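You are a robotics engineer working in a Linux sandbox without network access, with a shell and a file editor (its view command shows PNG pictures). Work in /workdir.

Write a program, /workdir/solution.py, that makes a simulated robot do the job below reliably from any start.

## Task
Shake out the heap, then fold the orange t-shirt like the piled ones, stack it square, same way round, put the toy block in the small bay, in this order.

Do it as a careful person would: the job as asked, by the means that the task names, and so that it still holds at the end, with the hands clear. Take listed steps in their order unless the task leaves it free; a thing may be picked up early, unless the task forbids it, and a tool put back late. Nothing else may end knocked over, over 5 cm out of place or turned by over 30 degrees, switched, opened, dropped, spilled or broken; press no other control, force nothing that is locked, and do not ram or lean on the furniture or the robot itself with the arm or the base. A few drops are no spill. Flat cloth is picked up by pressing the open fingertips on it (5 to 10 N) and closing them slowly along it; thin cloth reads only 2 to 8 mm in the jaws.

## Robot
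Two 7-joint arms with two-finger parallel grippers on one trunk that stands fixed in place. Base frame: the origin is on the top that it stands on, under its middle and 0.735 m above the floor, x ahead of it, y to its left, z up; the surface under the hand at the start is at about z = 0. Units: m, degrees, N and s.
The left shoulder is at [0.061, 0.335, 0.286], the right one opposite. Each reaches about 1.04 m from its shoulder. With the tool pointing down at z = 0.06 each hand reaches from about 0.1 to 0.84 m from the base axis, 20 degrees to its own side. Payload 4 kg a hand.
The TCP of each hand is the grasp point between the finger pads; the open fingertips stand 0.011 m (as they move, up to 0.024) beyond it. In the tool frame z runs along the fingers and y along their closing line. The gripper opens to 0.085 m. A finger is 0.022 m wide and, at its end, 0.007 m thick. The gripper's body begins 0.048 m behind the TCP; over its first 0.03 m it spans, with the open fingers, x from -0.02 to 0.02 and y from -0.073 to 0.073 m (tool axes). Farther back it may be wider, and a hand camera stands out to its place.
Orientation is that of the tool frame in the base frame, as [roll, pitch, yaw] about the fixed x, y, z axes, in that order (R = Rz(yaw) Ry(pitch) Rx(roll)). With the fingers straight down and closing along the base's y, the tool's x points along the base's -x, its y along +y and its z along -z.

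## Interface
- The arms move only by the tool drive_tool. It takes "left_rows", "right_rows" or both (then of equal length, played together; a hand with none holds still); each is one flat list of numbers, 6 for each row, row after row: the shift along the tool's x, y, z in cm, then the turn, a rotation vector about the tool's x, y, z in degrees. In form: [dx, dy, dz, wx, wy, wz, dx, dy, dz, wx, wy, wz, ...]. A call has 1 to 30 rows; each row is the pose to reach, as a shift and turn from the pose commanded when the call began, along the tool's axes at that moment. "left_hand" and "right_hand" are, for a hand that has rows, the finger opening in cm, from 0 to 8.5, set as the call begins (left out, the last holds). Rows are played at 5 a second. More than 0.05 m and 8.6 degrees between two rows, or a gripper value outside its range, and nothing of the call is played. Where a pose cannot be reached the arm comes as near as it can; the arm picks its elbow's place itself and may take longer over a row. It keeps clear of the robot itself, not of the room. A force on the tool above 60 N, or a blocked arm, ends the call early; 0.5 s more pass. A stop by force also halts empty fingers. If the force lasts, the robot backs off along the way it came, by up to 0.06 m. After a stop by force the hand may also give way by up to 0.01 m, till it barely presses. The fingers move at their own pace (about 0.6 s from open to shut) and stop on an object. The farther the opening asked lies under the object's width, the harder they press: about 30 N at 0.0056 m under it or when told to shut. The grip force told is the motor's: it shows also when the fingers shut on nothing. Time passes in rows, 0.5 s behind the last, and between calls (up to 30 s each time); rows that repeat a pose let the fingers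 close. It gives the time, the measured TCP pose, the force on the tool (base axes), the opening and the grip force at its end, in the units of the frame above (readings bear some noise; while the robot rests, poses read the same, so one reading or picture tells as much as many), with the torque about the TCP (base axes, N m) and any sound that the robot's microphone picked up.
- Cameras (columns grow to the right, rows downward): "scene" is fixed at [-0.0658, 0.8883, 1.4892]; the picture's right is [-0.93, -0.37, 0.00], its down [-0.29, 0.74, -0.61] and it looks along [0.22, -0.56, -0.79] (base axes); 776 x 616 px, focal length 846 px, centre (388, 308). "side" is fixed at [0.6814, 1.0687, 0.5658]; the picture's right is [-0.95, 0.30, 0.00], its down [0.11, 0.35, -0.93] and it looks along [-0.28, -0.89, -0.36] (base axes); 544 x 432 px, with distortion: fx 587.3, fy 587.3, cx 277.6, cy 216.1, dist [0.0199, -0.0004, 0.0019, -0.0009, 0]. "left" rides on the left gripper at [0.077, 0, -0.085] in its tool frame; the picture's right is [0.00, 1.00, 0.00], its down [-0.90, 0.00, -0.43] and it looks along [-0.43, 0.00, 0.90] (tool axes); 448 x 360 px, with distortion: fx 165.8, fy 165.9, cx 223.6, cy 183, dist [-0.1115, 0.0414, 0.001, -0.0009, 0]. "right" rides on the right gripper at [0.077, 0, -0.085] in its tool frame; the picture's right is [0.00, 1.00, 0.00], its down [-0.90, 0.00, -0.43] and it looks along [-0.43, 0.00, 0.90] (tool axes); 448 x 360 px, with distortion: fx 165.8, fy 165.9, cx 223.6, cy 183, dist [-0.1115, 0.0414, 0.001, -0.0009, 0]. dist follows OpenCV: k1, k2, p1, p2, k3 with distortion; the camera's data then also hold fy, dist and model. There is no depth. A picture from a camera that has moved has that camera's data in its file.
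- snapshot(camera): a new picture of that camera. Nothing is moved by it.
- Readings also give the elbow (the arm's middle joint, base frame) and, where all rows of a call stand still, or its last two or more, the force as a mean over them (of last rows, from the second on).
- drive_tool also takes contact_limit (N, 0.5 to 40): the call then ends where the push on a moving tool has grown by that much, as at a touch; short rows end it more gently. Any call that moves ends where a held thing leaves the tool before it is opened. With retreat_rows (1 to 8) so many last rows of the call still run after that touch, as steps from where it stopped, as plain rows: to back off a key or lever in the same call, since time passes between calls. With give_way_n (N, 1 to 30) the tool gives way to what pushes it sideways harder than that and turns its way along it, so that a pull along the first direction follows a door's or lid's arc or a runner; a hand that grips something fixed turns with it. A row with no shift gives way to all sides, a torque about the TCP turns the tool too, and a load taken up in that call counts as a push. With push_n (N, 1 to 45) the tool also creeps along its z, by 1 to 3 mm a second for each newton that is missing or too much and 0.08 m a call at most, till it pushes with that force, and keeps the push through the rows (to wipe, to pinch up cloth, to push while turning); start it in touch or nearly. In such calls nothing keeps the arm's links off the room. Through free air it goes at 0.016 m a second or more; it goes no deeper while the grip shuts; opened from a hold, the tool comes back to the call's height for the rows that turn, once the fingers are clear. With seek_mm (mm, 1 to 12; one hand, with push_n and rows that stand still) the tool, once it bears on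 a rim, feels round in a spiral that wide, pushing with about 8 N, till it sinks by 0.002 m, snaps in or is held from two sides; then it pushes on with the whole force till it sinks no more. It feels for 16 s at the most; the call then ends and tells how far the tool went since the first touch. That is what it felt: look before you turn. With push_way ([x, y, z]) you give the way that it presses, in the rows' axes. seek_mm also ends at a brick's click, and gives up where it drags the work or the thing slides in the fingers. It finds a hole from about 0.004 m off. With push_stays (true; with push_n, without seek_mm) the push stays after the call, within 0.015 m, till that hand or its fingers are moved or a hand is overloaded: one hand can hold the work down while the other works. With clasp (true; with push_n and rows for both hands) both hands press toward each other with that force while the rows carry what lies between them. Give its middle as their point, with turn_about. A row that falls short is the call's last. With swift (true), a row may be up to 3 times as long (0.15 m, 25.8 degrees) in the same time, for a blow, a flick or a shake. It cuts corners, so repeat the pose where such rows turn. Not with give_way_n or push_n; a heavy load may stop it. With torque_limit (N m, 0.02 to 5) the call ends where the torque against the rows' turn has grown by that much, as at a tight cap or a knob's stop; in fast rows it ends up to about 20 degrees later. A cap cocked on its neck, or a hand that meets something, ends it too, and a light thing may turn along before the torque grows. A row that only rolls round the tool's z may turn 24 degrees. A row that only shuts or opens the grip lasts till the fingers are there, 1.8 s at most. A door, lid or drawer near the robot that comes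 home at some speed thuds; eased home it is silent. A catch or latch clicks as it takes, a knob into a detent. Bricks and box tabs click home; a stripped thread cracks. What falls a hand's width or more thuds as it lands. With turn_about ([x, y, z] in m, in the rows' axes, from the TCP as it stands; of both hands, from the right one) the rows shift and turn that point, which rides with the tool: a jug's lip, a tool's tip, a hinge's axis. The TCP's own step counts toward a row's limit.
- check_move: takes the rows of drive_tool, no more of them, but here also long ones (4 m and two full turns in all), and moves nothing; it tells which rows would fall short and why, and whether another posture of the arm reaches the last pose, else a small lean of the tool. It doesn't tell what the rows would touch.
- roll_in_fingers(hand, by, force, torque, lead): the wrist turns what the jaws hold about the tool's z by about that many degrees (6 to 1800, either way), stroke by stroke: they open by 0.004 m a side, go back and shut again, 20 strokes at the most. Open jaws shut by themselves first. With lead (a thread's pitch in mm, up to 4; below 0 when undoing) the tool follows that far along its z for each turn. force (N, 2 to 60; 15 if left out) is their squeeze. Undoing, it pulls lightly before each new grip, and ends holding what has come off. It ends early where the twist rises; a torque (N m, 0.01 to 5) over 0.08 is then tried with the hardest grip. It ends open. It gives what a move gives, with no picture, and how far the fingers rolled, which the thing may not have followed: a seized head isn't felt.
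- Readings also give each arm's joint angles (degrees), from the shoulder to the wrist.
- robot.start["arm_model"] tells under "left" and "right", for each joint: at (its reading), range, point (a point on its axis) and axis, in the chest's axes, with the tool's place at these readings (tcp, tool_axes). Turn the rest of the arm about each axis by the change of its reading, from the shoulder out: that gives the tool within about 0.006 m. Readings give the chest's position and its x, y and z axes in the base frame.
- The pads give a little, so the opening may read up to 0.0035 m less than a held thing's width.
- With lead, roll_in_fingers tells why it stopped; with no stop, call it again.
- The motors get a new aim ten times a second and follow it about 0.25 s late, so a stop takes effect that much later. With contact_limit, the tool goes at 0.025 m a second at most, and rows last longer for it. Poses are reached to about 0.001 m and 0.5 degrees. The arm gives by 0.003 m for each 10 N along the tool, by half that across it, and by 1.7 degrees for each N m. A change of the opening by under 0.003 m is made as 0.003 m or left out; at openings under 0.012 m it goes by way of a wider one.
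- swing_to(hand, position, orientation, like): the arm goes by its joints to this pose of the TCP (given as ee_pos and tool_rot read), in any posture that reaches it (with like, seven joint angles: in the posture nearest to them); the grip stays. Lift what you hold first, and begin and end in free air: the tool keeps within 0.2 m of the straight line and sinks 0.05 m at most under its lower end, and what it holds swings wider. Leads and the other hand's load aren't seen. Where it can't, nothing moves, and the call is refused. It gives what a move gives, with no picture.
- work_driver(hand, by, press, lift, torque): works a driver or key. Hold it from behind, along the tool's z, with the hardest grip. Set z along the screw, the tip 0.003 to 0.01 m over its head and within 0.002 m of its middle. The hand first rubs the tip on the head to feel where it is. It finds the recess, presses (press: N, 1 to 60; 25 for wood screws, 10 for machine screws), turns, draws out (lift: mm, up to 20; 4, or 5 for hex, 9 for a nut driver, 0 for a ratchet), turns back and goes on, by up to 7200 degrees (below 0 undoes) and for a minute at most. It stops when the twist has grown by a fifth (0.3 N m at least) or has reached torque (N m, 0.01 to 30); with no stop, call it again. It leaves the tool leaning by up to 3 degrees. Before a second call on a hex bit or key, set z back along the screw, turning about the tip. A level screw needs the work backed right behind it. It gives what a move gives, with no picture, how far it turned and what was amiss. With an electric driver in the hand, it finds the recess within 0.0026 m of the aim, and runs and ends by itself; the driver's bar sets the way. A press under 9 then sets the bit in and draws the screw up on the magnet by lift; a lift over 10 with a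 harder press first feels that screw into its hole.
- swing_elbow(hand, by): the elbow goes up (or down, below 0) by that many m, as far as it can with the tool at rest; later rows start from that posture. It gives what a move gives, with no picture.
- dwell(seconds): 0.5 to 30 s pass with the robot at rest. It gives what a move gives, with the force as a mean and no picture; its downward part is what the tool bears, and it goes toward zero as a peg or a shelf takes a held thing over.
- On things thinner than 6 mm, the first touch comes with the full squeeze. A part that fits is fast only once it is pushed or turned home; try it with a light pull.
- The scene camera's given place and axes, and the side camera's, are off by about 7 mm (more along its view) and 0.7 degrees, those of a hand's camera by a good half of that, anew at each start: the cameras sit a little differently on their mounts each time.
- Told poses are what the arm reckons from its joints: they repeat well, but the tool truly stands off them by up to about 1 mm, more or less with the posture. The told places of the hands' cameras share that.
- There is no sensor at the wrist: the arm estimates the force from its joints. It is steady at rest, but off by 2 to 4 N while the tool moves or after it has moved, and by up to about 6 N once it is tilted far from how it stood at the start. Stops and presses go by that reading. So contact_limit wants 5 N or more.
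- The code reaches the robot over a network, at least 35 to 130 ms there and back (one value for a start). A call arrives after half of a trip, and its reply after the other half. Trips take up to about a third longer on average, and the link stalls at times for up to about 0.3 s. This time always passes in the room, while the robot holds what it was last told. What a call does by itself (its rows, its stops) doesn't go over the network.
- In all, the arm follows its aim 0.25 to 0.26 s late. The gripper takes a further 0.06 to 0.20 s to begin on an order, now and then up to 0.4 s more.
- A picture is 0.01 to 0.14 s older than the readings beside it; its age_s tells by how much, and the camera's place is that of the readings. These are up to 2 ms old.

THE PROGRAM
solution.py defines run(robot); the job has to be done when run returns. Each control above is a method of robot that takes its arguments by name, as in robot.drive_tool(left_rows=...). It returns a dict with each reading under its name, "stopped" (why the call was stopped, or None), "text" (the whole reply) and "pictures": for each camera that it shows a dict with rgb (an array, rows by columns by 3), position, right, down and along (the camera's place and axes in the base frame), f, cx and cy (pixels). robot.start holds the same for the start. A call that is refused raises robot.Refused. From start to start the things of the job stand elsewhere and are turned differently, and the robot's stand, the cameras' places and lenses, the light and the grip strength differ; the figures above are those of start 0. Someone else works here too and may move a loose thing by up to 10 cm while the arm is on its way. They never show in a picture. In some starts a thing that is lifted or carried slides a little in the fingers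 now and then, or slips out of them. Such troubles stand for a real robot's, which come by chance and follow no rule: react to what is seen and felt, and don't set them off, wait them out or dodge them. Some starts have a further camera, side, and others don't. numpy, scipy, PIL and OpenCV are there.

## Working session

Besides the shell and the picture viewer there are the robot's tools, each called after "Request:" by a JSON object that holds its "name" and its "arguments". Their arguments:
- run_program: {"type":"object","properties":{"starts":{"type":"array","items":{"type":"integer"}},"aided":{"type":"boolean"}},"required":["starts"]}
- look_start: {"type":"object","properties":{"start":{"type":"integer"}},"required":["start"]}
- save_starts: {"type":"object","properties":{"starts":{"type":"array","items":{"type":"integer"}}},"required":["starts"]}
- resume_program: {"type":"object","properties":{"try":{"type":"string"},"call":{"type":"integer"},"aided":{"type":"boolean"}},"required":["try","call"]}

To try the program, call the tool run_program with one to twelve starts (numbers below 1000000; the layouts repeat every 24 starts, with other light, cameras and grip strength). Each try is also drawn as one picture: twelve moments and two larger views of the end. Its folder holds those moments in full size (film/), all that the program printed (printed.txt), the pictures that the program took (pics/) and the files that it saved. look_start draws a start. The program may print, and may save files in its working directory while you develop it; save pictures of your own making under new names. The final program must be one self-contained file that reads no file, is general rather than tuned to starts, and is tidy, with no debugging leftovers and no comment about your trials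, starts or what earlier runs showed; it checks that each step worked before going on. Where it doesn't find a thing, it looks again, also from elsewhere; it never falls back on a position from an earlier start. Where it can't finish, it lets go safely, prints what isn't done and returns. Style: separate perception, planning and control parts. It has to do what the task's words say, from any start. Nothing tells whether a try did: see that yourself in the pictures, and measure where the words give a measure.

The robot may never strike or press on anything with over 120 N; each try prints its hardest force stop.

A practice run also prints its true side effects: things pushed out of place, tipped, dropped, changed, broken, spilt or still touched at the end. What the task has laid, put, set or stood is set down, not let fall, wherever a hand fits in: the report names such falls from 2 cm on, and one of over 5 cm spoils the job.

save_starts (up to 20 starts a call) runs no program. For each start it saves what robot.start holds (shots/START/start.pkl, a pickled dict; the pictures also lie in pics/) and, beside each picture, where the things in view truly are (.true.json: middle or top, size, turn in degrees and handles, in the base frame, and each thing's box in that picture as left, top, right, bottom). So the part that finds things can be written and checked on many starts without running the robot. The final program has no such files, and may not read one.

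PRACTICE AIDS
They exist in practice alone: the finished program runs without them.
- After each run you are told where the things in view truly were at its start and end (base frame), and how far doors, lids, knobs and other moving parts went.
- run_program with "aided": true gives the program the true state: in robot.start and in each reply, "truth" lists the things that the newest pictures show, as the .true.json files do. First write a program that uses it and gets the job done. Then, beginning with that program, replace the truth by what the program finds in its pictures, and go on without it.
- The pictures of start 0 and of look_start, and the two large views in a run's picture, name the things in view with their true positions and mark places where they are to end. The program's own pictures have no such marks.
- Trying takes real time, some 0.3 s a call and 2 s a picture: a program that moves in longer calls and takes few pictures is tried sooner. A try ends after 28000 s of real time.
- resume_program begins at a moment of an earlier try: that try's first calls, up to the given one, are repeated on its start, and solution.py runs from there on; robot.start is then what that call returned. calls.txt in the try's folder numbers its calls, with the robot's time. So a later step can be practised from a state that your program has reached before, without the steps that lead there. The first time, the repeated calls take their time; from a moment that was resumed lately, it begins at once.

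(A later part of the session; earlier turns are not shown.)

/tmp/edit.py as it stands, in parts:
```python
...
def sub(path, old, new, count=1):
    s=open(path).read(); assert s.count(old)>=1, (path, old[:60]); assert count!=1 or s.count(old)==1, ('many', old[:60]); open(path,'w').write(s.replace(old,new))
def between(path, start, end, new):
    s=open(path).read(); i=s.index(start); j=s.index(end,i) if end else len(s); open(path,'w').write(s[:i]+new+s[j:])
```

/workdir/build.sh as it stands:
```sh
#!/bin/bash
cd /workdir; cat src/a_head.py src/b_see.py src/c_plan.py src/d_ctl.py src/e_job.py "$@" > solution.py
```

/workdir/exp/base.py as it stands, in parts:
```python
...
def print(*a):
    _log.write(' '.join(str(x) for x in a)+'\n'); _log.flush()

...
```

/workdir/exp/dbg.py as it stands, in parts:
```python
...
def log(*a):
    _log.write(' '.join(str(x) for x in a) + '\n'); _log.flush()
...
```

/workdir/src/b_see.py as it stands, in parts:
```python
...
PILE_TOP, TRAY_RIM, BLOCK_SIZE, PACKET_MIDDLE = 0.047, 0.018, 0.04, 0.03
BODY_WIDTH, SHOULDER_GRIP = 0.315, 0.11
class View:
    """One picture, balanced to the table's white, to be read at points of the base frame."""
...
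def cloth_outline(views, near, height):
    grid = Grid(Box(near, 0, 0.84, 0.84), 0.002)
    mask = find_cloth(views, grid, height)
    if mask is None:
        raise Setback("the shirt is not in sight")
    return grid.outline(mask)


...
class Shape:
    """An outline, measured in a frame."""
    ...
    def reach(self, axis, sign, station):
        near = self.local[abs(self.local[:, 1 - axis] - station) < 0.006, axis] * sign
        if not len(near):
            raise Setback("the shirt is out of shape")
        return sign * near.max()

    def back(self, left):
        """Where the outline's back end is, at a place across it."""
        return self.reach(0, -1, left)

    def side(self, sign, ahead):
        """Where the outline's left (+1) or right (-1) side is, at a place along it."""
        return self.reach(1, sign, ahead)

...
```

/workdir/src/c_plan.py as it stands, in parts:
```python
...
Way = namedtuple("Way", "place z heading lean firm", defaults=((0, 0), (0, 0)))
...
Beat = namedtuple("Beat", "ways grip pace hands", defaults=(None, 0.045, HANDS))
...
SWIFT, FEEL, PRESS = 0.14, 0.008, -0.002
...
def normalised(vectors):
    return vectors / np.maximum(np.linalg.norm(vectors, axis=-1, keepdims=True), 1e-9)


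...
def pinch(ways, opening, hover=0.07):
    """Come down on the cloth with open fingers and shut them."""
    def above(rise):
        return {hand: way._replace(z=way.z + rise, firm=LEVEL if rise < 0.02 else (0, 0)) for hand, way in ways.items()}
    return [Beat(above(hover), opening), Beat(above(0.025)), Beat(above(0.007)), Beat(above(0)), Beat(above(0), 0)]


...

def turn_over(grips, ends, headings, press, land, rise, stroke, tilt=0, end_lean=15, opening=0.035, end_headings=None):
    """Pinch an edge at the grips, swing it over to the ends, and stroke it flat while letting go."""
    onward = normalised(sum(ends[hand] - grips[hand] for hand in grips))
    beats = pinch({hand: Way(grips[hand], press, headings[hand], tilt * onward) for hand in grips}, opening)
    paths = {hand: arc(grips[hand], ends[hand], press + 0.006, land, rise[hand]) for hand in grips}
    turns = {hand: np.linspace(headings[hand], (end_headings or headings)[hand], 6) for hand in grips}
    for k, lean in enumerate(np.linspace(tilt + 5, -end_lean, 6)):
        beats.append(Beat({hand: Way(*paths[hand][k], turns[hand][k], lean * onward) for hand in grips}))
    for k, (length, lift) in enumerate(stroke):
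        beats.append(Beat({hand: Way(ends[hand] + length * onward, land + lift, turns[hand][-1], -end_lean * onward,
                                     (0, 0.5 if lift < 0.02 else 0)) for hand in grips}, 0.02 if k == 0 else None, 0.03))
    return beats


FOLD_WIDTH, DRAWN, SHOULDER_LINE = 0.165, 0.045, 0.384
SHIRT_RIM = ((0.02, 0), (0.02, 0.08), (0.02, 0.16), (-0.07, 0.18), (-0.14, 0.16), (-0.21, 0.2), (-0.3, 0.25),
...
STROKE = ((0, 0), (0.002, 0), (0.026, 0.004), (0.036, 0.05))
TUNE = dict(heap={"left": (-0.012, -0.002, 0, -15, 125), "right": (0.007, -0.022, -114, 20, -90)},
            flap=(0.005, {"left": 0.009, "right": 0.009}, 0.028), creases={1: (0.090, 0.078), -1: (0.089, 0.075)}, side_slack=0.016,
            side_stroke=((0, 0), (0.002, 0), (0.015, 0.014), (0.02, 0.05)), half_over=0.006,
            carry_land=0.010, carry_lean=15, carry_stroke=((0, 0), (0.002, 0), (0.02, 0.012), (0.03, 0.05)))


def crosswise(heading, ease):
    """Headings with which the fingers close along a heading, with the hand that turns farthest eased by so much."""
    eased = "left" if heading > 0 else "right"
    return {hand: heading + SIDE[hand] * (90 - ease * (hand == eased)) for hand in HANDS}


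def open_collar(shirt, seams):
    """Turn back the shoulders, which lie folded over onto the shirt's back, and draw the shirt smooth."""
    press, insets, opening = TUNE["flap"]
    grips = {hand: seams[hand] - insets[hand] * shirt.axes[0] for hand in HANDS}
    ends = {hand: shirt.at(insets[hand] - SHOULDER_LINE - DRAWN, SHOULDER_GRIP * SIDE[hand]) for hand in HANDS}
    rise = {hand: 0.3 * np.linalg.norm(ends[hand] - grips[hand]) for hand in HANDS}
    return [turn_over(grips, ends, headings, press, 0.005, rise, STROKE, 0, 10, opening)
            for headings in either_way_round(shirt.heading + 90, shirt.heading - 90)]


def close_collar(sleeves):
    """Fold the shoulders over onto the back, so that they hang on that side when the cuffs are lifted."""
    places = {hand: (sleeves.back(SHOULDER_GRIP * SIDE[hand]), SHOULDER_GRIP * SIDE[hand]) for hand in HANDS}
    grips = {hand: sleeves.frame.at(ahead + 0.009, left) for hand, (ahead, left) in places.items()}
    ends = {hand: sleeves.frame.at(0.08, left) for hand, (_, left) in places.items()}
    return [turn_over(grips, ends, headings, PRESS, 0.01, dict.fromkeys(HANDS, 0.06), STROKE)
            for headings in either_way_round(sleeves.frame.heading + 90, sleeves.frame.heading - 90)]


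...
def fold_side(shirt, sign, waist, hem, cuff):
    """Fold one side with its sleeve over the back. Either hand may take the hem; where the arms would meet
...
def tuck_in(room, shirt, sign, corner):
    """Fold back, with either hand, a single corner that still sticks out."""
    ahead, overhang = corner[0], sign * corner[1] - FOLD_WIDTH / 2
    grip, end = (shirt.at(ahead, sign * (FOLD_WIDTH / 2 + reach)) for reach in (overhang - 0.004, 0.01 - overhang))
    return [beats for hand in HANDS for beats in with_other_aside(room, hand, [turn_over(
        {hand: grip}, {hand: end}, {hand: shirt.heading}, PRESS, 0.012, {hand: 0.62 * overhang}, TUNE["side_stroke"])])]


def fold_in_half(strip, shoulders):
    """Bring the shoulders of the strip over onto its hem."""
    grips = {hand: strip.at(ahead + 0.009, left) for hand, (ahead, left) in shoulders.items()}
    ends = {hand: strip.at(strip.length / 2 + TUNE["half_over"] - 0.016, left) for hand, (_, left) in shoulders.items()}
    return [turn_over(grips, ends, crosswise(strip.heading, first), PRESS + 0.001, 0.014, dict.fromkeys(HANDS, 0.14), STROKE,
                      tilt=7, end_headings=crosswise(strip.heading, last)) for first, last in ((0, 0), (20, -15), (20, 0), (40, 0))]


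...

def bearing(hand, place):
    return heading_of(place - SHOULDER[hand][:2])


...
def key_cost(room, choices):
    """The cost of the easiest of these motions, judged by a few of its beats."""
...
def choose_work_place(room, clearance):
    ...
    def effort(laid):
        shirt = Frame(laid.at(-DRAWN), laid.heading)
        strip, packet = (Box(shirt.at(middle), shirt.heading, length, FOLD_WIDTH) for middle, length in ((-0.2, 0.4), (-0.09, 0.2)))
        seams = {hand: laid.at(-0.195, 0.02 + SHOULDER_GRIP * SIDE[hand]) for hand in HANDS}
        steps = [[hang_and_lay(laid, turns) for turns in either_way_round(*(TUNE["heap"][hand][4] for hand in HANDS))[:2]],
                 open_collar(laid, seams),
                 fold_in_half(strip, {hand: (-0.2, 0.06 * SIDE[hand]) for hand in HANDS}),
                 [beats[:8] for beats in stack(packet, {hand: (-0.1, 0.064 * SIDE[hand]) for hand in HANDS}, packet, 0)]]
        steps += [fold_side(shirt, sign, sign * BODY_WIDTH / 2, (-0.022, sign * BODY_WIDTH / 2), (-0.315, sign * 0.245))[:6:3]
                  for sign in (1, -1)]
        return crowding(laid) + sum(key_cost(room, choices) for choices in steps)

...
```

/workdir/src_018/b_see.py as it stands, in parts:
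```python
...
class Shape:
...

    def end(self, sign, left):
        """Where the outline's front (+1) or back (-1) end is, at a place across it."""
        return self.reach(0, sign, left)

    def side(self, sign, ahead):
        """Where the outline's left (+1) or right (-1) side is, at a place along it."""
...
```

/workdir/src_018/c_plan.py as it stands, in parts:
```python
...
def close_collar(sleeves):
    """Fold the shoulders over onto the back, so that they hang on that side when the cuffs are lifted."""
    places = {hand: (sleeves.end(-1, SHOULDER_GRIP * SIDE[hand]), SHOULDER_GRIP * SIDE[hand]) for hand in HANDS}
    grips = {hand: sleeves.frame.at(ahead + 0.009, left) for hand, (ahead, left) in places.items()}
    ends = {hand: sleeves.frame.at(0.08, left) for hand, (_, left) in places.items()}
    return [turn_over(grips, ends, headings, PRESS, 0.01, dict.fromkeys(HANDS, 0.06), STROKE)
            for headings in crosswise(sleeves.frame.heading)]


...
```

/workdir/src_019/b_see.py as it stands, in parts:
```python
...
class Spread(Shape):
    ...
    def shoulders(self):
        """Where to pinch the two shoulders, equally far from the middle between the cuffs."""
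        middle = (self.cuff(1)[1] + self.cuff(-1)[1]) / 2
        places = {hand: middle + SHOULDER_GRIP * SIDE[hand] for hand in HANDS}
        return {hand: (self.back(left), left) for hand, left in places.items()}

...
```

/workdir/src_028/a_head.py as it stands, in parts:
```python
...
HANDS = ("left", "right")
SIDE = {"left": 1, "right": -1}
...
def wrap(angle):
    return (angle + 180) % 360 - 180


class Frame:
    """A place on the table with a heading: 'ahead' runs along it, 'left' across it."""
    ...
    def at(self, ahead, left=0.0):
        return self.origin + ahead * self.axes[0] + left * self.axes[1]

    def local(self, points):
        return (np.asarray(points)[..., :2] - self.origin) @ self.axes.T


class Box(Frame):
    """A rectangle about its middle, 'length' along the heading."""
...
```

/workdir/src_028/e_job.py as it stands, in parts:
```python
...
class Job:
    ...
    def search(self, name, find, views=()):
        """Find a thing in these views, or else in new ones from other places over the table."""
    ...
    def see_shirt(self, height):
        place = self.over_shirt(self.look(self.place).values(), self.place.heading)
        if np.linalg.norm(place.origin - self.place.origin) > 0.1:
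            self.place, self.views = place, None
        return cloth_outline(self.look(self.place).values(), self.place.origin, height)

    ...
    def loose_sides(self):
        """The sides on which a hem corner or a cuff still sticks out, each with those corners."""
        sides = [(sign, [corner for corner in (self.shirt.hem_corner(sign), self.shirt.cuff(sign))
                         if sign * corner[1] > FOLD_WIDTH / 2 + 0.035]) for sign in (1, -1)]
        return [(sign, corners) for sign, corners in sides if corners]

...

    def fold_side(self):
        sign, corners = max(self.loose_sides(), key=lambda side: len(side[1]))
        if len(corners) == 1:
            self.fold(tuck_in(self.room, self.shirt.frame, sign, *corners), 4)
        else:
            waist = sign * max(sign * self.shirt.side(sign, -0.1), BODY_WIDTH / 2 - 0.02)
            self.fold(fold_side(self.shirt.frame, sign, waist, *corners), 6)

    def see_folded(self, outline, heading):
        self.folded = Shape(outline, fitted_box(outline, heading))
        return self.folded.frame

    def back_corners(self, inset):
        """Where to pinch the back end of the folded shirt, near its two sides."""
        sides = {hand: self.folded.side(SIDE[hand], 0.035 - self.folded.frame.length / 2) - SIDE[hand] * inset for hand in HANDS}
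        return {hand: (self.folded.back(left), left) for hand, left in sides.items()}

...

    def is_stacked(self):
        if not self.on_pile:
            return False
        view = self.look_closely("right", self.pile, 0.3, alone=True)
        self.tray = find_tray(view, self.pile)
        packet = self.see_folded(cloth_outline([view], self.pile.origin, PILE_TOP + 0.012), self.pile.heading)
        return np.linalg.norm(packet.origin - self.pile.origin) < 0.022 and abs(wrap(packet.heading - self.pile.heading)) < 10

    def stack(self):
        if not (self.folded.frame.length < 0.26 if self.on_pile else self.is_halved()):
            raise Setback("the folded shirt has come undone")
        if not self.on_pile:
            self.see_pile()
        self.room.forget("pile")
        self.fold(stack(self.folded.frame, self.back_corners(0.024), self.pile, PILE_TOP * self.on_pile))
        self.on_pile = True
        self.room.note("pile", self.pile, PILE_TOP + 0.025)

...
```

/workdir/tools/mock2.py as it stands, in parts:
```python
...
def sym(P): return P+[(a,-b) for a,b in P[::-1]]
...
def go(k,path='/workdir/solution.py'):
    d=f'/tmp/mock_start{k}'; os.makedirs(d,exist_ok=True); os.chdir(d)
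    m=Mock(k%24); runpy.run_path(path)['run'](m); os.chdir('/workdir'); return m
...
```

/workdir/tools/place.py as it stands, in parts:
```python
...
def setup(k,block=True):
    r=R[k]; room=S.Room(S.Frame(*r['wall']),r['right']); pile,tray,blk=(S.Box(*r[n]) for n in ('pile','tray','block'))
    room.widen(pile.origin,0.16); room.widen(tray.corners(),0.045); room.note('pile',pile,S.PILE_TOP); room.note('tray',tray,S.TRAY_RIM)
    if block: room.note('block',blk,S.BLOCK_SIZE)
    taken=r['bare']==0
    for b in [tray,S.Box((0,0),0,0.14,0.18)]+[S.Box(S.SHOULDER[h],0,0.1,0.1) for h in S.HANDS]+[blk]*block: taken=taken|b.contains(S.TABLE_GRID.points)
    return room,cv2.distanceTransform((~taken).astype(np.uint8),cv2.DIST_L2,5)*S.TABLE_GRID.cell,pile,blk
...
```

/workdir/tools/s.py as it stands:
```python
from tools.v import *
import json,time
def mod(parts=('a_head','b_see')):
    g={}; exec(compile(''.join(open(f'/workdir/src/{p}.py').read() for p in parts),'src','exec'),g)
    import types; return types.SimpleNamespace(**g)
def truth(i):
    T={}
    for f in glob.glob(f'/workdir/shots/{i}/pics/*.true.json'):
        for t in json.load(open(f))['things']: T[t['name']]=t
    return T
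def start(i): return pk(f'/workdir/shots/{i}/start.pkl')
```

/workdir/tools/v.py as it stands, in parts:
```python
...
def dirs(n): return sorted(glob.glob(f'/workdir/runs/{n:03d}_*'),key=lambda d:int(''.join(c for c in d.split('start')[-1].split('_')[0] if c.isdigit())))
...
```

```bash
cd /workdir && cat > /tmp/c.py <<'EOF'
from tools.s import *
import re,ast
S=mod(); R=[]
for run in sys.argv[1:]:
  for d in dirs(int(run)):
    n=d.split('start')[-1]; t=None; out={}
    for l in open(d+'/log.txt'):
        m=re.match(r'  truth (\[.*?\]) (\[\[.*?\]\]) (\[.*?\]) (\S+) (\S+) (.*)',l)
        if m: t=[np.array(ast.literal_eval(x)) for x in m.groups()]
        m=re.match(r'= (is_halved|is_stacked) (\w+) \[(.*?)\] (\S+) (\S+) x (\S+) all \[(.*?)\]',l)
        if m and t is not None:
            B=S.Frame(np.array(m[3].split(),float),float(m[4])); c=B.local(t[1]); nk=B.local(t[2])
            out[m[1]+(m[2] if m[1]=='is_halved' else '')]=1000*np.r_[float(m[6]),c[:,1],nk[1]]
    if len(out)==3:
        row=np.concatenate([out[k] for k in ('is_halvedFalse','is_halvedTrue','is_stacked')]); R.append(row); print(n,' | '.join(' '.join('%4.0f'%x for x in row[k:k+6]) for k in (0,6,12)))
row=np.mean(R,0); print('mean',' | '.join(' '.join('%4.0f'%x for x in row[k:k+6]) for k in (0,6,12)))
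row=np.std(R,0); print('sd  ',' | '.join(' '.join('%4.0f'%x for x in row[k:k+6]) for k in (0,6,12)))
EOF
PYTHONPATH=. python /tmp/c.py 028 030; ls runs/030_start4894/film; sed -n '/^stack strain/,/= stack/p' runs/030_start4894/log.txt | tail -50
```

```text
00_0s.png
01_20s.png
02_50s.png
03_65s.png
04_84s.png
05_103s.png
06_125s.png
07_149s.png
08_178s.png
09_198s.png
10_235s.png
11_264s.png
     r -45:-1,10 -56:-1,8 -67:0,5 -79:0,3 -90:0,0
     elbows_up True 
   #85 drive_tool 10 {'right_hand': 2.0} t 180.9 real 3 None
      l [0.3793, 0.1068, 0.3551] [0.1, 0.8, 1.9] w 0.0196 0.0 [  20    7    2   94  -22   78 -159]
      r [0.4088, -0.3748, 0.3232] [-3.3, 1.3, 0.8] w 0.0196 0.0 [  2   6  10  97  -1  77 -81]
      off [ 0.8  0.1 -0.1] [-0.3 -0.1 -0.8]
   #86 snap stack_right
stack strain 0 choices 3 clear 3
   #87 check_move 30 {} t None real 1 None
      check every row is in reach
     l 142:-8,-23 138:-7,-16 134:-5,-9 130:3,-10 126:-4,-10 126:-4,-10 126:13,2 126:13,2 126:13,2* 126:2,-7 126:1,-10 126:7,-6 126:6,-8 126:6,-8 119:12,-4 111:10,-6 104:7,-8 96:5,-10 89:12,-22 82:16,-36 82:17,-26 82:20,-22 82:13,-20 82:6,-18 82:10,-17 82:11,-17 82:12,-17 82:12,-17 82:12,-17 82:12,-17
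     r -78:1,2 -67:3,4 -56:4,6 -44:5,8 -33:7,10 -33:7,10 -33:7,10 -33:7,10 -33:7,10* -33:4,7 -33:3,4 -33:1,2 -33:0,0 -33:0,0 -40:-2,0 -48:-3,-1 -55:-5,-1 -63:-7,-1 -70:-8,-2 -77:-10,-2 -77:0,0 -77:3,1 -77:6,1 -77:9,2 -77:12,3 -77:14,3 -77:15,3 -77:15,3 -77:15,3 -77:15,3
     elbows_up False 
   #88 drive_tool 8 {'left_hand': 4.0, 'right_hand': 4.0} t 184.3 real 3 None
      l [0.3813, 0.0335, 0.1502] [0.9, 0.1, 2.2] w 0.0395 0.1 [  37   23   -2  111   -9   37 -162]
      r [0.4584, -0.1239, 0.1431] [-2.2, 2.7, -0.8] w 0.0405 0.1 [ 17  26  -9 109  -2  38 -68]
      off [0.1 0.5 0. ] [ 0.5 -1.   0. ]
   #89 drive_tool 7 {'left_hand': 4.0, 'right_hand': 4.0} t 187.0 real 34 None
      l [0.3791, 0.0108, 0.0282] [0.7, 0.1, 3.8] w 0.0401 0.8 [  69   41   24  113  -11   22 -168]
      r [0.4702, -0.0596, 0.0279] [-1.9, -0.2, 2.3] w 0.0409 0.0 [ 24  42  -9 109   2  19 -65]
      off [ 0.4  0.2 -0.1] [0.2 0.4 0.6]
   #90 drive_tool 1 {'left_hand': 0, 'right_hand': 0} t 188.2 real 25 None
      l [0.3807, 0.0101, 0.031] [2.3, 0.5, 7.2] w 0.0076 22.6 [  69   41   24  113  -11   22 -168]
      r [0.4711, -0.0578, 0.0312] [-3.6, 3.2, 6.4] w 0.008 22.7 [ 23  41 -10 109   2  19 -65]
      off [ 2.  -0.5  2.7] [1.1 2.2 3.9]
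   #91 drive_tool 9 {} t 190.6 real 42 None
      l [0.4569, 0.1266, 0.2166] [3.3, -0.6, 2.0] w 0.0072 22.6 [  37   18   17  104  -14   51 -139]
      r [0.5467, 0.0557, 0.2157] [-0.6, 2.0, -0.1] w 0.0068 23.0 [ 37  48  -3  51   2  82 -73]
      off [ 1.1  0.2 -0.5] [-0.4 -0.1  0.2]
   #92 drive_tool 9 {} t 193.7 real 38 None
      l [0.4745, -0.0355, 0.3051] [2.0, 0.2, 1.4] w 0.0072 22.4 [  50   26   13   75   -4   68 -150]
      r [0.5456, -0.1202, 0.3019] [-1.2, 1.3, -0.1] w 0.0068 22.7 [ 22  34  -2  61   0  89 -72]
      off [-0.5  0.9  0.8] [ 0.2  0.1 -1.1]
   #93 drive_tool 9 {} t 196.1 real 36 None
      l [0.5049, -0.2733, 0.3057] [3.0, 1.8, 1.9] w 0.0068 22.6 [  54   46    6   42  -10   68 -139]
      r [0.5427, -0.3838, 0.3029] [-3.6, 1.6, -0.8] w 0.0068 23.0 [ -1  31   8  66  -1  91 -63]
      off [-0.6 -0.1  0.5] [-0.   0.5 -0.2]
   #94 drive_tool 8 {} t 198.3 real 33 None
      l [0.4565, -0.3668, 0.2241] [3.4, -0.1, 1.6] w 0.0068 22.5 [  66   56   11   39   -5   59 -142]
      r [0.4791, -0.4856, 0.2225] [-2.0, 1.2, -1.3] w 0.0068 22.8 [-15  21  10  97  -7  59 -51]
      off [-0.1  0.2 -0.7] [-0.1  0.4 -0.4]
   #95 drive_tool 8 {} t 200.8 real 42 None
      l [0.3164, -0.3988, 0.0916] [2.4, -1.9, 4.2] w 0.0068 22.8 [  76   62   10   47   -4   52 -154]
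      r [0.3323, -0.5172, 0.0886] [-0.9, 0.1, 0.3] w 0.0068 23.2 [-51  22  -6 134 -31  18  -3]
      off [-0.4  0.9  0.7] [-0.5  0.8 -0.3]
   #96 drive_tool 5 {'left_hand': 2.5, 'right_hand': 2.5} t 203.1 real 18 None
      l [0.2914, -0.4049, 0.1326] [1.4, -0.5, 1.1] w 0.0249 0.1 [  79   60   11   44   -3   57 -156]
      r [0.3076, -0.5232, 0.1309] [-1.9, 2.0, 0.6] w 0.0249 0.1 [-54  14  -4 133 -27  28  -4]
      off [-0.1  0.4 -0.6] [ 0.2  0.3 -0.3]
= stack None pile true [ 0.412 -0.45 ] 11.0 pile err [-0.003 -0.001] 1.3 bay err [ 0.003 -0.002] cpu 0.5Traceback (most recent call last):
  File "/tmp/c.py", line 1, in <module>
    from tools.s import *
  File "/workdir/tools/s.py", line 1, in <module>
    from tools.v import *
  File "/workdir/tools/v.py", line 2, in <module>
    from geo import *
  File "/workdir/tools/geo.py", line 1, in <module>
    import numpy as np, cv2, json, pickle, sys
ModuleNotFoundError: No module named 'cv2'
```

```bash
cd /workdir && cp /tmp/c.py tools/lateral.py && python -m tools.lateral 028 030
```

```text
4079  151    5  -20   65  -52  -17 |  159    4  -18   64  -48  -15 |  177    6  -44   56  -54    1
4082  157   26  -16   67  -63  -21 |  164   19  -24   59  -45   -3 |  174    2  -58   38  -49   -7
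4120  185   37  -21   41  -32    4 |  185   28  -23   33  -23    3 |  211   37  -40   -4   -8   -2
4145  166   28  -34   75  -67   -6 |  175   43  -19   -4  -48   -8 |  182   18  -40   14  -47    1
4180  159   31  -17   68  -33   -1 |  166   24  -15   19  -43   -2 |  194   26  -69   -5  -36    4
4205  165   30  -20   66  -54    9 |  173   19  -22  -68  -55    7 |  195   16  -55  -71  -38   21
4236  164   38  -20   72  -70   -5 |  159   21  -26   -0  -66  -13 |  179   14  -62   -2  -51    3
4256  170   20  -17   54  -52   -6 |  171   18  -19  -25  -43  -14 |  193   21  -42  -15  -31   -3
4292  165   29  -26   66  -66    0 |  179   31  -19   27  -53    4 |  190   31  -74    9  -42   15
4317  173   34  -24   58  -50  -11 |  180   27  -29  -35  -51  -21 |  204   48  -50  -45  -20  -15
4615  146   16  -22   81  -24   -0 |  167   20  -14   89  -28   -2 |  181   54  -58   33  -39    9
4639  158   15  -21   81  -38   -6 |  169   19  -17   16  -41    2 |  186   39  -38   11  -53    3
4659  152   30  -15   76  -64   -7 |  165   21  -21   47  -59  -15 |  183   20  -34   45  -53   -5
4696  151   11  -22   76  -67  -11 |  165    5  -26   22  -69  -22 |  183   11  -43   13  -64   -3
4727  140   27  -17   89   -7   -2 |  160   17  -30    0  -11  -21 |  166   17  -41    6   -4    4
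4738  154   30  -26   91  -51  -16 |  162   27  -27    4  -52  -22 |  178   29  -57    3  -50    6
4752  150   24  -20   95  -63  -17 |  163   23  -16    7  -59  -13 |  172   21  -50    4  -61   -4
4782  160   26  -34   68  -43  -15 |  174   34  -22    6  -42   -9 |  187   31  -65    4  -42    1
4809  175   37  -25   54  -32    6 |  186   32  -20   32  -40    0 |  206   41  -58   -2  -27   10
4837  153   21  -13   76  -65   -3 |  162   18  -17   22  -42    5 |  180    2  -61   13  -46    4
4867  171   46  -34   68  -62   -9 |  189   41  -34   22  -68  -23 |  193   44  -65   20  -57   -9
4894  152   21  -12   87  -69   -6 |  163   16  -13  -31  -53   -3 |  188    2  -41  -41  -39    8
mean  160   26  -22   72  -51   -6 |  170   23  -22   14  -47   -8 |  186   24  -52    4  -42    2
sd     11    9    6   13   17    8 |    9    9    5   34   14   10 |   11   15   11   28   15    8
```

```bash
cd /workdir && cat > tools/remain.py <<'EOF'
"""python -m tools.remain RUN..: width left after the first side fold against the strip's and the stacked width"""
from tools.s import *
import re
S=mod(); R=[]
def outline(d,tag,cal,near):
    V=[S.View(pk(f'{d}/{tag}_{h}.pkl'),0.02,cal[h]) for h in S.HANDS]; return S.cloth_outline(V,near,0.006)
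for run in sys.argv[1:]:
  for d in dirs(int(run)):
    txt=open(d+'/log.txt').read(); n=d.split('start')[-1]
    m=re.findall(r'= is_spread True \[(.*?)\] (\S+) w (\S+)',txt); f=re.findall(r'= is_stacked (\w+) \[(.*?)\] (\S+) (\S+) x (\S+) all \[(.*?)\]',txt)
    if not m or not f or 'SETBACK fold_side' in txt: continue
    F=S.Frame(np.array(m[-1][0].split(),float),float(m[-1][1])); c=re.search(r'cal \[(.*?)\] \[(.*?)\]',txt)
    cal=dict(zip(S.HANDS,[np.array(x.split(),float)/1000 for x in c.groups()]))
    tags=sorted({os.path.basename(f).split('_')[0] for f in glob.glob(d+'/s3*_right.pkl')})
    if len(tags)!=2: continue
    a,b=[S.Shape(outline(d,t,cal,F.at(-0.2)),F) for t in tags]
    row=1000*np.r_[float(m[-1][2]),[a.side(1,x) for x in (-0.03,-0.1,-0.17)],-a.side(-1,-0.1),[a.side(1,x)-a.side(-1,x) for x in (-0.03,-0.1,-0.17)],[b.side(1,x)-b.side(-1,x) for x in (-0.03,-0.1,-0.17,-0.24,-0.35)],float(f[-1][4]),float(f[-1][5].split()[1])]
    R.append(row); print(n,' '.join('%4.0f'%x for x in row))
R=np.array(R); print('     body  crease1        waist remaining      strip                    stacked'); print('mean',' '.join('%4.0f'%x for x in R.mean(0))); print('sd  ',' '.join('%4.0f'%x for x in R.std(0)))
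print('corr',' '.join('%4.1f'%x for x in np.corrcoef(R.T)[-2])); print('slop',' '.join('%4.1f'%np.polyfit(R[:,k],R[:,-2],1)[0] for k in range(R.shape[1])))
EOF
python -m tools.remain 028 030
```

```text
4079  311   91   94   89  145  230  239  235  150  155  153  148  130  177  194
4082  310   89   89   86  152  236  241  237  154  156  154  154  148  174  195
4120  316   94   98   99  154  247  252  251  175  183  186  186  166  211  220
4145  319   95   97   94  152  239  249  248  176  177  174  165  153  182  197
4180  312   85   88   88  153  237  242  242  167  167  165  157  133  194  212
4205  317   94   93   90  149  240  241  238  171  170  166  159  146  195  209
4236  317   84   85   84  152  234  238  236  160  167  164  158  147  179  195
4256  317   83   91   89  154  233  245  241  160  167  167  170  161  193  202
4292  319   90   96   88  154  243  250  241  179  175  170  164  150  190  207
4317  316   92  100  100  152  240  252  254  176  176  177  175  169  204  214
4615  318   91   89   88  149  234  238  237  156  156  153  141  128  181  201
4639  315   93   91   90  150  239  240  239  166  166  162  155  142  186  194
4659  314   77   84   83  151  223  235  234  157  164  163  159  144  183  190
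4696  311   89   91   85  148  235  239  234  160  162  153  155  132  183  193
4727  314   89   85   79  153  243  238  232  163  157  148  141  113  166  180
4738  316   90   89   82  152  237  241  233  167  167  158  148  137  178  202
4752  314   91   95   89  147  236  242  238  156  157  156  151  139  172  191
4782  321   90   97   88  156  245  252  244  176  174  173  158  146  187  199
4809  316   97   98   95  154  249  251  248  176  181  175  168  153  206  216
4837  311   83   83   83  151  231  234  234  153  155  152  149  134  180  189
4867  319  101   97   90  156  253  253  244  180  183  171  164  152  193  210
4894  314   94   92   90  144  241  236  243  161  159  154  151  141  188  201
     body  crease1        waist remaining      strip                    stacked
mean  315   90   92   89  151  239  243  240  165  167  163  158  144  186  200
sd      3    5    5    5    3    7    6    6    9    9   10   10   13   11   10
corr  0.3  0.3  0.6  0.8  0.4  0.5  0.6  0.8  0.6  0.8  0.8  0.8  0.7  1.0  0.9
slop  1.2  0.7  1.3  1.7  1.3  0.8  1.1  1.4  0.8  0.9  0.9  0.9  0.6  1.0  1.0
```

```bash
cd /workdir && cp -r src src_030 && cat /tmp/edit.py && cat tools/mock2.py | head -80 && cat tools/place.py
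```

```text
import re
def sub(path, old, new, count=1):
    s=open(path).read(); assert s.count(old)>=1, (path, old[:60]); assert count!=1 or s.count(old)==1, ('many', old[:60]); open(path,'w').write(s.replace(old,new))
def between(path, start, end, new):
    s=open(path).read(); i=s.index(start); j=s.index(end,i) if end else len(s); open(path,'w').write(s[:i]+new+s[j:])
"""Kinematic stand-in with crude pictures: catches logic errors before a real try."""
from tools.s import *
from scipy.spatial.transform import Rotation as Rot
import runpy
HN=('left','right')
def fr(o,h):
    h=np.radians(h); A=np.array([[np.cos(h),np.sin(h)],[-np.sin(h),np.cos(h)]]); return lambda P: np.array(o[:2])+np.array(P,float)@A
def rect(l,w,c=0): return [(c+l/2,w/2),(c+l/2,-w/2),(c-l/2,-w/2),(c-l/2,w/2)]
def sym(P): return P+[(a,-b) for a,b in P[::-1]]
class Refused(Exception): pass
class Mock:
    Refused=Refused
    def __init__(s,i):
        s.start=start(i); s.T=truth(i); s.start['truth']=list(s.T.values()); s.t=0; s.stage=0; s.held=False; s.i=i
        s.pose={h:(np.array(s.start[h+'_ee_pos']),Rot.from_euler('xyz',s.start[h+'_tool_rot'],degrees=True).as_matrix()) for h in HN}; s.w=dict.fromkeys(HN,0.085)
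        S=mod(); s.wall=S.find_back_wall([S.View(p,0.085 if n in HN else None) for n,p in s.start['pictures'].items()])
        sh=s.T['orange t-shirt']; n=np.array(sh['neck'])-sh['centre']
        s.cloth=fr(sh['centre'],np.degrees(np.arctan2(n[1],n[0])))([(.086,-.096),(.129,-.019),(.08,.05),(0,.08),(-.092,.08),(-.09,0),(-.06,-.07)]); s.cz=0.005
        s.block=np.array(s.T['toy block']['centre'][:2]); s.byaw=s.T['toy block']['yaw']; s.rows=0
    def reply(s):
        r=dict(s.start); r['time_s']=round(s.t,1); r['text']=''; r['stopped']=None
        for h in HN:
            sh=np.array([.061,.335*(1 if h=='left' else -1),.286]); r[h+'_elbow']=sh+(0,0,.4); r[h+'_joint angles']=[0,30,0,80,0,80,0]
        for h in HN: r[h+'_ee_pos']=s.pose[h][0].round(4); r[h+'_tool_rot']=Rot.from_matrix(s.pose[h][1]).as_euler('xyz',degrees=True); r[h+"_grip_width"]=s.w[h]; r[h+"_gripper_force"]=20
        return r
    def snapshot(s,camera):
        p=dict(s.start['pictures'][camera])
        if camera in HN:
            t,R=s.pose[camera]; p.update(position=t+R@[.077,0,-.085],right=R@[0,1,0],down=R@[-.9027,0,-.4302],along=R@[-.4302,0,.9027])
            v,u=np.indices((360,448)); K=np.array([[p['f'],0,p['cx']],[0,p['fy'],p['cy']],[0,0,1]])
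            xy=cv2.undistortPoints(np.c_[u.ravel(),v.ravel()].astype(float)[:,None],K,np.array(p['dist']))[:,0]
            d=p['along']+xy[:,:1]*p['right']+xy[:,1:]*p['down']; im=np.full((360*448,3),170,np.uint8)
            te=s.T['folded teal t-shirt']; P=fr(te['centre'],te['yaw']+90)
            polys=[(P(rect(.36,.25,-.031)),.018,(120,105,80)),(P(rect(.205,.172)),.04,(45,80,77)),(P(rect(.01,.07,.06)),.047,(38,68,66)),*[(fr(s.block,s.byaw)(rect(.04,.04)),z,(160,112,85)) for z in (.004,.022,.04)],(s.cloth,s.cz,(140,80,43))]+[(q,.005,(105,60,32)) for q in getattr(s,'lines',[])]
            for k,c in enumerate([(110,45,42),(150,130,60),(50,85,64),(50,72,98)]): polys.append((fr(s.wall.origin,s.wall.heading)(np.array(rect(.05,.06))+(0,.1*k-.15)),.03,c))
            for poly,z,c in polys:
                k=(z-p['position'][2])/np.minimum(d[:,2],-1e-3); X=p['position'][:2]+k[:,None]*d[:,:2]
                m=np.zeros((1200,2000),np.uint8); cv2.fillPoly(m,[np.rint((poly[:,::-1]+(1,.2))*1000).astype(np.int32)],1)
                I=np.rint((X+(.2,1))*1000).astype(int); ok=(I>=0).all(1)&(I<(1200,2000)).all(1); ok[ok]=m[I[ok,0],I[ok,1]]>0; im[ok]=c
            p['rgb']=im.reshape(360,448,3)
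        r=s.reply(); r['pictures']={camera:p}; return r
    def tips(s): return [s.pose[h][0]+.024*s.pose[h][1][:,2] for h in HN]
    def release(s):
        a,b=s.tips(); d=a-b; h=np.degrees(np.arctan2(d[1],d[0]))-90; s.stage+=1
        if s.stage==1:
            s.F=fr(fr((a+b)/2,h)([(.287,-.028)])[0],h-4); s.cloth=s.F(sym([(0,.157),(-.21,.157),(-.25,.235),(-.285,.23)])); s.lines=[s.F([(-.18,k*.07),(-.177,k*.07),(-.212,k*.15),(-.215,k*.15)]) for k in (1,-1)]
        if s.stage==2: F0=s.F; s.F=lambda P: F0(np.array(P,float)-(.04,0)); s.lines=[]; s.cloth=s.F(sym([(0,.157),(-.27,.157),(-.28,.21),(-.33,.24),(-.38,.16),(-.426,.055)]))
        if s.stage==3: s.cloth=s.F([(0,.09),(-.41,.09),(-.426,.05),(-.426,-.055),(-.38,-.16),(-.33,-.24),(-.28,-.21),(-.27,-.157),(0,-.157)])
        if s.stage==4: s.cloth=s.F(sym([(0,.09),(-.405,.09),(-.426,.055)])); s.cz=.008
        if s.stage==5: s.cloth=s.F(sym([(0.015,.055),(0,.09),(-.2,.09)])); s.cz=.015
        if s.stage==6: s.cloth=fr((a+b)/2,h)(rect(.21,.18,.09)); s.cz=.06
    def drive_tool(s,left_rows=None,right_rows=None,swift=False,left_hand=None,right_hand=None,**kw):
        rows={h:np.array(r).reshape(-1,6) for h,r in (('left',left_rows),('right',right_rows)) if r is not None}
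        g=dict(left=left_hand,right=right_hand)
        if s.held=='cloth' and sum(bool(g[h]) for h in HN)==1 and not getattr(s,'half',0): s.half=1
        elif s.held and any(g[h] for h in HN):
            s.half=0
            if s.held=='cloth': s.release()
            else: s.block=s.tips()[HN.index(s.held)][:2]
            s.held=False
        for h in HN:
            if g[h] is not None: s.w[h]=max(g[h]/100,0.003)
        for h,t in zip(HN,s.tips()):
            if g[h] is not None and np.linalg.norm(t[:2]-s.block)<0.02 and t[2]<.04 and g[h]<4: s.held=h; s.w[h]=0.039
        if left_hand==0 and right_hand==0: s.held='cloth'
        for h,r in rows.items():
            assert 1<=len(r)<=30; s.rows+=len(r)/2
            r=np.r_[np.zeros((1,6)),r]; k=3 if swift else 1
            assert np.linalg.norm(np.diff(r[:,:3],axis=0),axis=1).max()<5*k,'step'
            q=Rot.from_rotvec(r[:,3:],degrees=True); assert np.degrees((q[:-1].inv()*q[1:]).magnitude()).max()<8.6*k,'turn'
            p,R=s.pose[h]; s.pose[h]=(p+R@r[-1,:3]/100,R@q[-1].as_matrix())
        s.t+=0.3+0.2*len(r); return s.reply()
    def check_move(s,**k): return dict(text='every row is in reach')
    def dwell(s,seconds): s.t+=seconds; return s.reply()
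    def swing_elbow(s,**k): return s.reply()
    def swing_to(s,**k): return s.reply()
def go(k,path='/workdir/solution.py'):
    d=f'/tmp/mock_start{k}'; os.makedirs(d,exist_ok=True); os.chdir(d)
    m=Mock(k%24); runpy.run_path(path)['run'](m); os.chdir('/workdir'); return m
if __name__=='__main__':
"""python -m tools.place [layouts]: the chosen work place in the rooms really seen, with and without the block"""
from tools.s import *
import pickle
S=mod(('a_head','b_see','c_plan')); R=pickle.load(open('/workdir/out/rooms.pkl','rb'))
def setup(k,block=True):
    r=R[k]; room=S.Room(S.Frame(*r['wall']),r['right']); pile,tray,blk=(S.Box(*r[n]) for n in ('pile','tray','block'))
    room.widen(pile.origin,0.16); room.widen(tray.corners(),0.045); room.note('pile',pile,S.PILE_TOP); room.note('tray',tray,S.TRAY_RIM)
    if block: room.note('block',blk,S.BLOCK_SIZE)
    taken=r['bare']==0
    for b in [tray,S.Box((0,0),0,0.14,0.18)]+[S.Box(S.SHOULDER[h],0,0.1,0.1) for h in S.HANDS]+[blk]*block: taken=taken|b.contains(S.TABLE_GRID.points)
    return room,cv2.distanceTransform((~taken).astype(np.uint8),cv2.DIST_L2,5)*S.TABLE_GRID.cell,pile,blk
if __name__=='__main__':
  ims=[];lab=[]; G=S.choose_work_place.__globals__; real=G['key_cost']
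  for k in (map(int,sys.argv[1:]) if sys.argv[1:] else sorted(R)):
    row=[k]
    for block in (True,):
        room,cl,pile,blk=setup(k,block); got=[]
        G['key_cost']=lambda room,ch:(got.append((real(room,ch),ch[0][0].ways['left'].place)),got[-1][0])[1]
        t=time.time(); laid=S.choose_work_place(room,cl); n=6
        first=S.hang_and_lay(laid,dict(left=0,right=0))[0].ways['left'].place; i=next(i for i in range(0,len(got),n) if np.allclose(got[i][1],first))
        body=np.array([(a,b) for a in np.arange(-.46,.01,.02) for b in np.arange(-.25,.26,.02) if abs(b)<(.16 if a>-.22 or a<-.4 else .25)])
        row+=['|',laid.origin.round(2),round(laid.heading),np.rint([g[0] for g in got[i:i+n]]).astype(int),'clear %d'%(1000*cl[S.TABLE_GRID.index(laid.origin+body@laid.axes)].min())]
        if block: im=cv2.cvtColor(np.clip(cl*4000,0,200).astype(np.uint8),cv2.COLOR_GRAY2BGR)
        P=laid.origin+np.array([(0,.157),(-.29,.157),(-.35,.24),(-.466,.055),(-.466,-.055),(-.35,-.24),(-.29,-.157),(0,-.157)])@laid.axes
        cv2.polylines(im,[np.c_[S.TABLE_GRID.index(P)[::-1]].astype(np.int32)],True,(0,0,255) if block else (0,200,0),1)
    print(*row,'%.0fs'%(time.time()-t),flush=True); ims.append(np.ascontiguousarray(im[::-1,::-1][20:,40:420])); lab.append(str(k))
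  cv2.imwrite('out/a.png',mont(ims,5,1.0,lab))
```

```bash
cd /workdir && cat > /tmp/e1.py <<'EOF'
exec(open('/tmp/edit.py').read())
C='src/c_plan.py'; J='src/e_job.py'; B='src/b_see.py'
between(B,'    def back(self, left):','    def side(self, sign, ahead):','''    def end(self, sign, left):
        """Where the outline's front (+1) or back (-1) end is, at a place across it."""
        return self.reach(0, sign, left)

''')
sub(C,'sleeves.back(SHOULDER_GRIP * SIDE[hand])','sleeves.end(-1, SHOULDER_GRIP * SIDE[hand])')
between(C,'TUNE = dict(','def crosswise','''TUNE = dict(heap={"left": (-0.012, -0.002, 0, -15, 125), "right": (0.007, -0.022, -114, 20, -90)},
            flap={"left": (0.005, 0.009), "right": (0.006, 0.013)}, creases={1: (0.087, 0.077), -1: (0.093, 0.082)}, side_slack=0.016,
            side_stroke=((0, 0), (0.002, 0), (0.015, 0.014), (0.02, 0.05)), travel=0.378,
            carry_land=0.010, carry_lean=15, carry_stroke=((0, 0), (0.002, 0), (0.02, 0.012), (0.03, 0.05)))


''')
between(C,'def turn_over(','    beats = pinch({hand: Way(grips[hand], press','''def turn_over(grips, ends, headings, press, land, rise, stroke, tilt=0, end_lean=15, opening=0.035, end_headings=None):
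    """Pinch an edge at the grips, swing it over to the ends, and stroke it flat while letting go."""
    onward = normalised(sum(ends[hand] - grips[hand] for hand in grips))
    press = press if isinstance(press, dict) else dict.fromkeys(grips, press)
''')
sub(C,'Way(grips[hand], press, headings[hand], tilt * onward)','Way(grips[hand], press[hand], headings[hand], tilt * onward)')
sub(C,'ends[hand], press + 0.006, land','ends[hand], press[hand] + 0.006, land')
sub(C,'''    press, insets, opening = TUNE["flap"]
''','''    press, insets = ({hand: TUNE["flap"][hand][k] for hand in HANDS} for k in (0, 1))
''')
sub(C,'rise, STROKE, 0, 10, opening)','rise, STROKE, 0, 10, 0.028)')
between(C,'def fold_in_half(','def bearing(','''def fold_in_half(strip, hem):
    """Bring the hem of the strip over onto its shoulders."""
    crease = np.mean([ahead for ahead, _ in hem.values()]) - 0.011 - TUNE["travel"] / 2
    grips = {hand: strip.at(ahead - 0.011, left) for hand, (ahead, left) in hem.items()}
    ends = {hand: strip.at(2 * crease - ahead + 0.011, left) for hand, (ahead, left) in hem.items()}
    return [turn_over(grips, ends, crosswise(strip.heading, first), PRESS, 0.016, dict.fromkeys(HANDS, 0.14), STROKE,
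                      opening=0.04, end_headings=crosswise(strip.heading, last))
            for first, last in ((0, 0), (-15, 20), (0, 20), (0, 40))]


def stack(packet, corners, pile, base):
    """Take the folded shirt by the corners of its fold, carry it hanging and draw it out on the pile.

    Taken by its front end it is turned over on the way; taken by its back end it stays as it is.
    """
    fold = np.mean([ahead for ahead, _ in corners.values()])
    hang, land, onward = packet.length - 0.005, PILE_TOP + TUNE["carry_land"], -np.sign(fold)
    start = {hand: (packet.at(ahead + 0.008 * onward, left), onward * packet.axes[0], 0) for hand, (ahead, left) in corners.items()}
    goal = {hand: (pile.at(onward * (ahead - fold) - 0.088, left), pile.axes[0], wrap(pile.heading - packet.heading))
            for hand, (ahead, left) in corners.items()}

    def beats(headings):
        def held(places, ahead, z, lean, grip=None, pace=0.04, firm=(0, 0)):
            return Beat({hand: Way(place + ahead * along, z, headings[hand] + turn, lean * along, firm)
                         for hand, (place, along, turn) in places.items()}, grip, pace)
        plan = pinch(held(start, 0, base + 0.003, 12).ways, 0.04)
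        plan += [held(start, 0.01, base + 0.04, 8), held(start, 0.25 * hang, base + 0.55 * hang, 5),
                 held(start, 0.5 * hang, base + hang, 0), held(start, 0.5 * hang, PILE_TOP + hang + 0.04, 0),
                 held(goal, hang + 0.02, PILE_TOP + hang + 0.04, -10), held(goal, hang + 0.03, PILE_TOP + hang - 0.01, -10)]
        plan += [held(goal, ahead * hang, land + up * hang, TUNE["carry_lean"] * (1 - up), pace=0.03, firm=(0, 0.5 * (up < 0.2)))
                 for ahead, up in ((0.9, 0.8), (0.6, 0.62), (0.35, 0.38), (0.14, 0.16), (0.04, 0.04))]
        return plan + [held(goal, 0.012 - length, land + lift, TUNE["carry_lean"], 0.025 if k == 0 else None, 0.03,
                            (0, 1 if lift < 0.02 else 0)) for k, (length, lift) in enumerate(TUNE["carry_stroke"])]
    return [beats(crosswise(packet.heading, ease)) for ease in (0, 20, 40)]


''')
sub(C,'((-0.2, 0.4), (-0.09, 0.2))','((-0.2, 0.4), (-0.3, 0.2))')
sub(C,'{hand: (-0.2, 0.06 * SIDE[hand]) for hand in HANDS}','{hand: (0.2, 0.064 * SIDE[hand]) for hand in HANDS}')
sub(C,'{hand: (-0.1, 0.064 * SIDE[hand]) for hand in HANDS}','{hand: (0.1, 0.06 * SIDE[hand]) for hand in HANDS}')
between(J,'    def fold_side(self):','    def see_folded','''    def fold_side(self):
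        sides = self.loose_sides()
        sign, corners = max(sides, key=lambda side: len(side[1]))
        if len(corners) == 1:
            self.fold(tuck_in(self.room, self.shirt.frame, sign, *corners), 4)
            return
        waist = max(sign * self.shirt.side(sign, -0.1), BODY_WIDTH / 2 - 0.02)
        if len(sides) == 1:
            remaining = np.mean([self.shirt.side(1, ahead) - self.shirt.side(-1, ahead) for ahead in (-0.1, -0.17)])
            waist -= np.clip(remaining - HALF_DONE_WIDTH, -0.008, 0.012)
        self.fold(fold_side(self.shirt.frame, sign, sign * waist, *corners), 6)

''')
sub(C,'FOLD_WIDTH, DRAWN, SHOULDER_LINE = 0.165, 0.045, 0.384','FOLD_WIDTH, HALF_DONE_WIDTH, DRAWN, SHOULDER_LINE = 0.165, 0.238, 0.045, 0.384')
between(J,'    def back_corners(','    def is_stacked','''    def end_corners(self, sign, inset):
        """Where to pinch the front (+1) or back (-1) end of the folded shirt, near its two sides."""
        ahead = sign * (self.folded.frame.length / 2 - 0.035)
        sides = {hand: self.folded.side(SIDE[hand], ahead) - SIDE[hand] * inset for hand in HANDS}
        return {hand: (self.folded.end(sign, left), left) for hand, left in sides.items()}

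    def is_halved(self):
        return self.see_folded(self.see_shirt(0.012), self.place.heading).length < 0.26

    def fold_in_half(self):
        strip = self.folded.frame
        self.place = Frame(strip.at(-0.02), strip.heading)
        self.fold(fold_in_half(strip, self.end_corners(1, 0.02)), 2)

''')
sub(J,'''        self.fold(stack(self.folded.frame, self.back_corners(0.024), self.pile, PILE_TOP * self.on_pile))
''','''        corners = self.end_corners(-1 if self.on_pile else 1, 0.024)
        self.fold(stack(self.folded.frame, corners, self.pile, PILE_TOP * self.on_pile))
''')
sub('tools/mock2.py',"s.cloth=s.F(sym([(0.015,.055),(0,.09),(-.2,.09)]))","s.cloth=s.F(sym([(-.21,.09),(-.41,.09),(-.425,.055)]))")
EOF
python /tmp/e1.py && git diff --stat 2>/dev/null; (cd /workdir && cp -r src /tmp/src_new && timeout 560 python -m tools.place 0 3 6 7 9 10 13 16 19 22 23 2>&1 | tail -12)
```

```text
0 | [0.59 0.13] 24 [9 3 8 1 2 1] clear 44 22s
3 | [0.64 0.06] -18 [12  6 12  1 35  2] clear 28 19s
6 | [0.61 0.04] 12 [5 3 8 1 2 1] clear 56 19s
7 | [0.5  0.18] 42 [ 42   6 105   1  82   4] clear 0 18s
9 | [0.64 0.16] 18 [12  2  7  1  2  2] clear 60 18s
10 | [0.6  0.28] 18 [ 8  8 17  1 51  7] clear 4 19s
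13 | [0.62 0.06] 18 [11  3  7  1  1  1] clear 46 19s
16 | [0.62 0.32] 18 [ 8 14 18  1 63  8] clear 24 18s
19 | [0.57 0.16] 36 [23  2  8  1  1  1] clear 40 20s
22 | [0.6 0.1] 18 [9 3 9 1 2 2] clear 51 21s
23 | [0.62 0.36] 18 [ 14  15  34   1 124  15] clear 20 19s
```

```bash
cd /workdir && mkdir -p /tmp/old && sed 's#/workdir/src/#/workdir/src_030/#' tools/s.py > tools/s_old.py && sed 's#from tools.s import#from tools.s_old import#' tools/place.py > tools/place_old.py && timeout 560 python -m tools.place_old 0 3 7 10 16 19 23 2>&1 | tail -12; nproc
```

```text
0 | [0.59 0.16] 36 [15  2  6  1  1  1] clear 43 18s
3 | [0.56 0.37] 54 [28  1 28  1 35  1] clear 16 18s
7 | [0.48 0.2 ] 48 [52  4 36  4 55  7] clear 0 19s
10 | [0.62 0.34] 30 [18  4 18  3 57  4] clear 35 19s
16 | [0.58 0.39] 48 [32  2 26  2 59  4] clear 0 20s
19 | [0.57 0.16] 36 [23  2  9  1  1  1] clear 40 21s
23 | [0.57 0.44] 36 [23  7 35  4 73 10] clear 0 20s
2
```

```bash
cd /workdir && cat > tools/halfcost.py <<'EOF'
from tools.place import *
import itertools
G=S.fold_in_half.__globals__
P={7:((0.5,0.18),42),23:((0.57,0.44),36),3:((0.56,0.37),54),10:((0.62,0.34),30),16:((0.58,0.39),48),0:((0.59,0.16),36)}
P[77]=((0.48,0.2),48)
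for k,(o,h) in P.items():
    room,cl,pile,blk=setup(k%70); laid=S.Frame(o,h); shirt=S.Frame(laid.at(-S.DRAWN),h); strip=S.Box(shirt.at(-0.2),h,0.4,0.165)
    grips={hd:strip.at(0.189,0.064*S.SIDE[hd]) for hd in S.HANDS}; ends={hd:strip.at(0.189-0.378,0.064*S.SIDE[hd]) for hd in S.HANDS}
    for lean,stroke in ((15,S.STROKE),(0,S.STROKE),(0,((0,0),(0.002,0),(0.015,0.006),(0.01,0.05)))):
        row=[]
        for a,b in ((0,0),(-15,20),(0,20),(0,40),(20,40),(20,20),(0,-20)):
            beats=S.turn_over(grips,ends,S.crosswise(h,a),S.PRESS,0.016,dict.fromkeys(S.HANDS,0.14),stroke,opening=0.04,end_lean=lean,end_headings=S.crosswise(h,b))
            row.append(round(S.key_cost(room,[beats])))
        print(k,lean,stroke[-1],row)
EOF
python -m tools.halfcost
```

```text
7 15 (0.036, 0.05) [140, 260, 117, 106, 20, 30, 194]
7 0 (0.036, 0.05) [120, 254, 104, 98, 11, 17, 184]
7 0 (0.01, 0.05) [120, 253, 104, 98, 11, 17, 183]
23 15 (0.036, 0.05) [283, 284, 284, 284, 284, 284, 287]
23 0 (0.036, 0.05) [276, 276, 276, 276, 277, 276, 275]
23 0 (0.01, 0.05) [276, 276, 276, 276, 277, 276, 275]
3 15 (0.036, 0.05) [281, 268, 267, 262, 262, 267, 301]
3 0 (0.036, 0.05) [270, 262, 262, 261, 261, 262, 286]
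3 0 (0.01, 0.05) [270, 262, 262, 260, 260, 262, 285]
10 15 (0.036, 0.05) [92, 88, 88, 89, 89, 88, 98]
10 0 (0.036, 0.05) [87, 86, 86, 87, 87, 86, 86]
10 0 (0.01, 0.05) [87, 85, 85, 87, 87, 85, 86]
16 15 (0.036, 0.05) [337, 330, 330, 327, 327, 330, 350]
16 0 (0.036, 0.05) [328, 326, 326, 324, 324, 326, 338]
16 0 (0.01, 0.05) [328, 326, 326, 324, 324, 326, 337]
0 15 (0.036, 0.05) [23, 11, 10, 6, 6, 10, 47]
0 0 (0.036, 0.05) [10, 2, 2, 1, 1, 2, 29]
0 0 (0.01, 0.05) [10, 2, 2, 1, 1, 2, 29]
77 15 (0.036, 0.05) [168, 494, 139, 124, 62, 77, 258]
77 0 (0.036, 0.05) [147, 476, 125, 115, 54, 64, 251]
77 0 (0.01, 0.05) [146, 476, 124, 115, 54, 63, 249]
```

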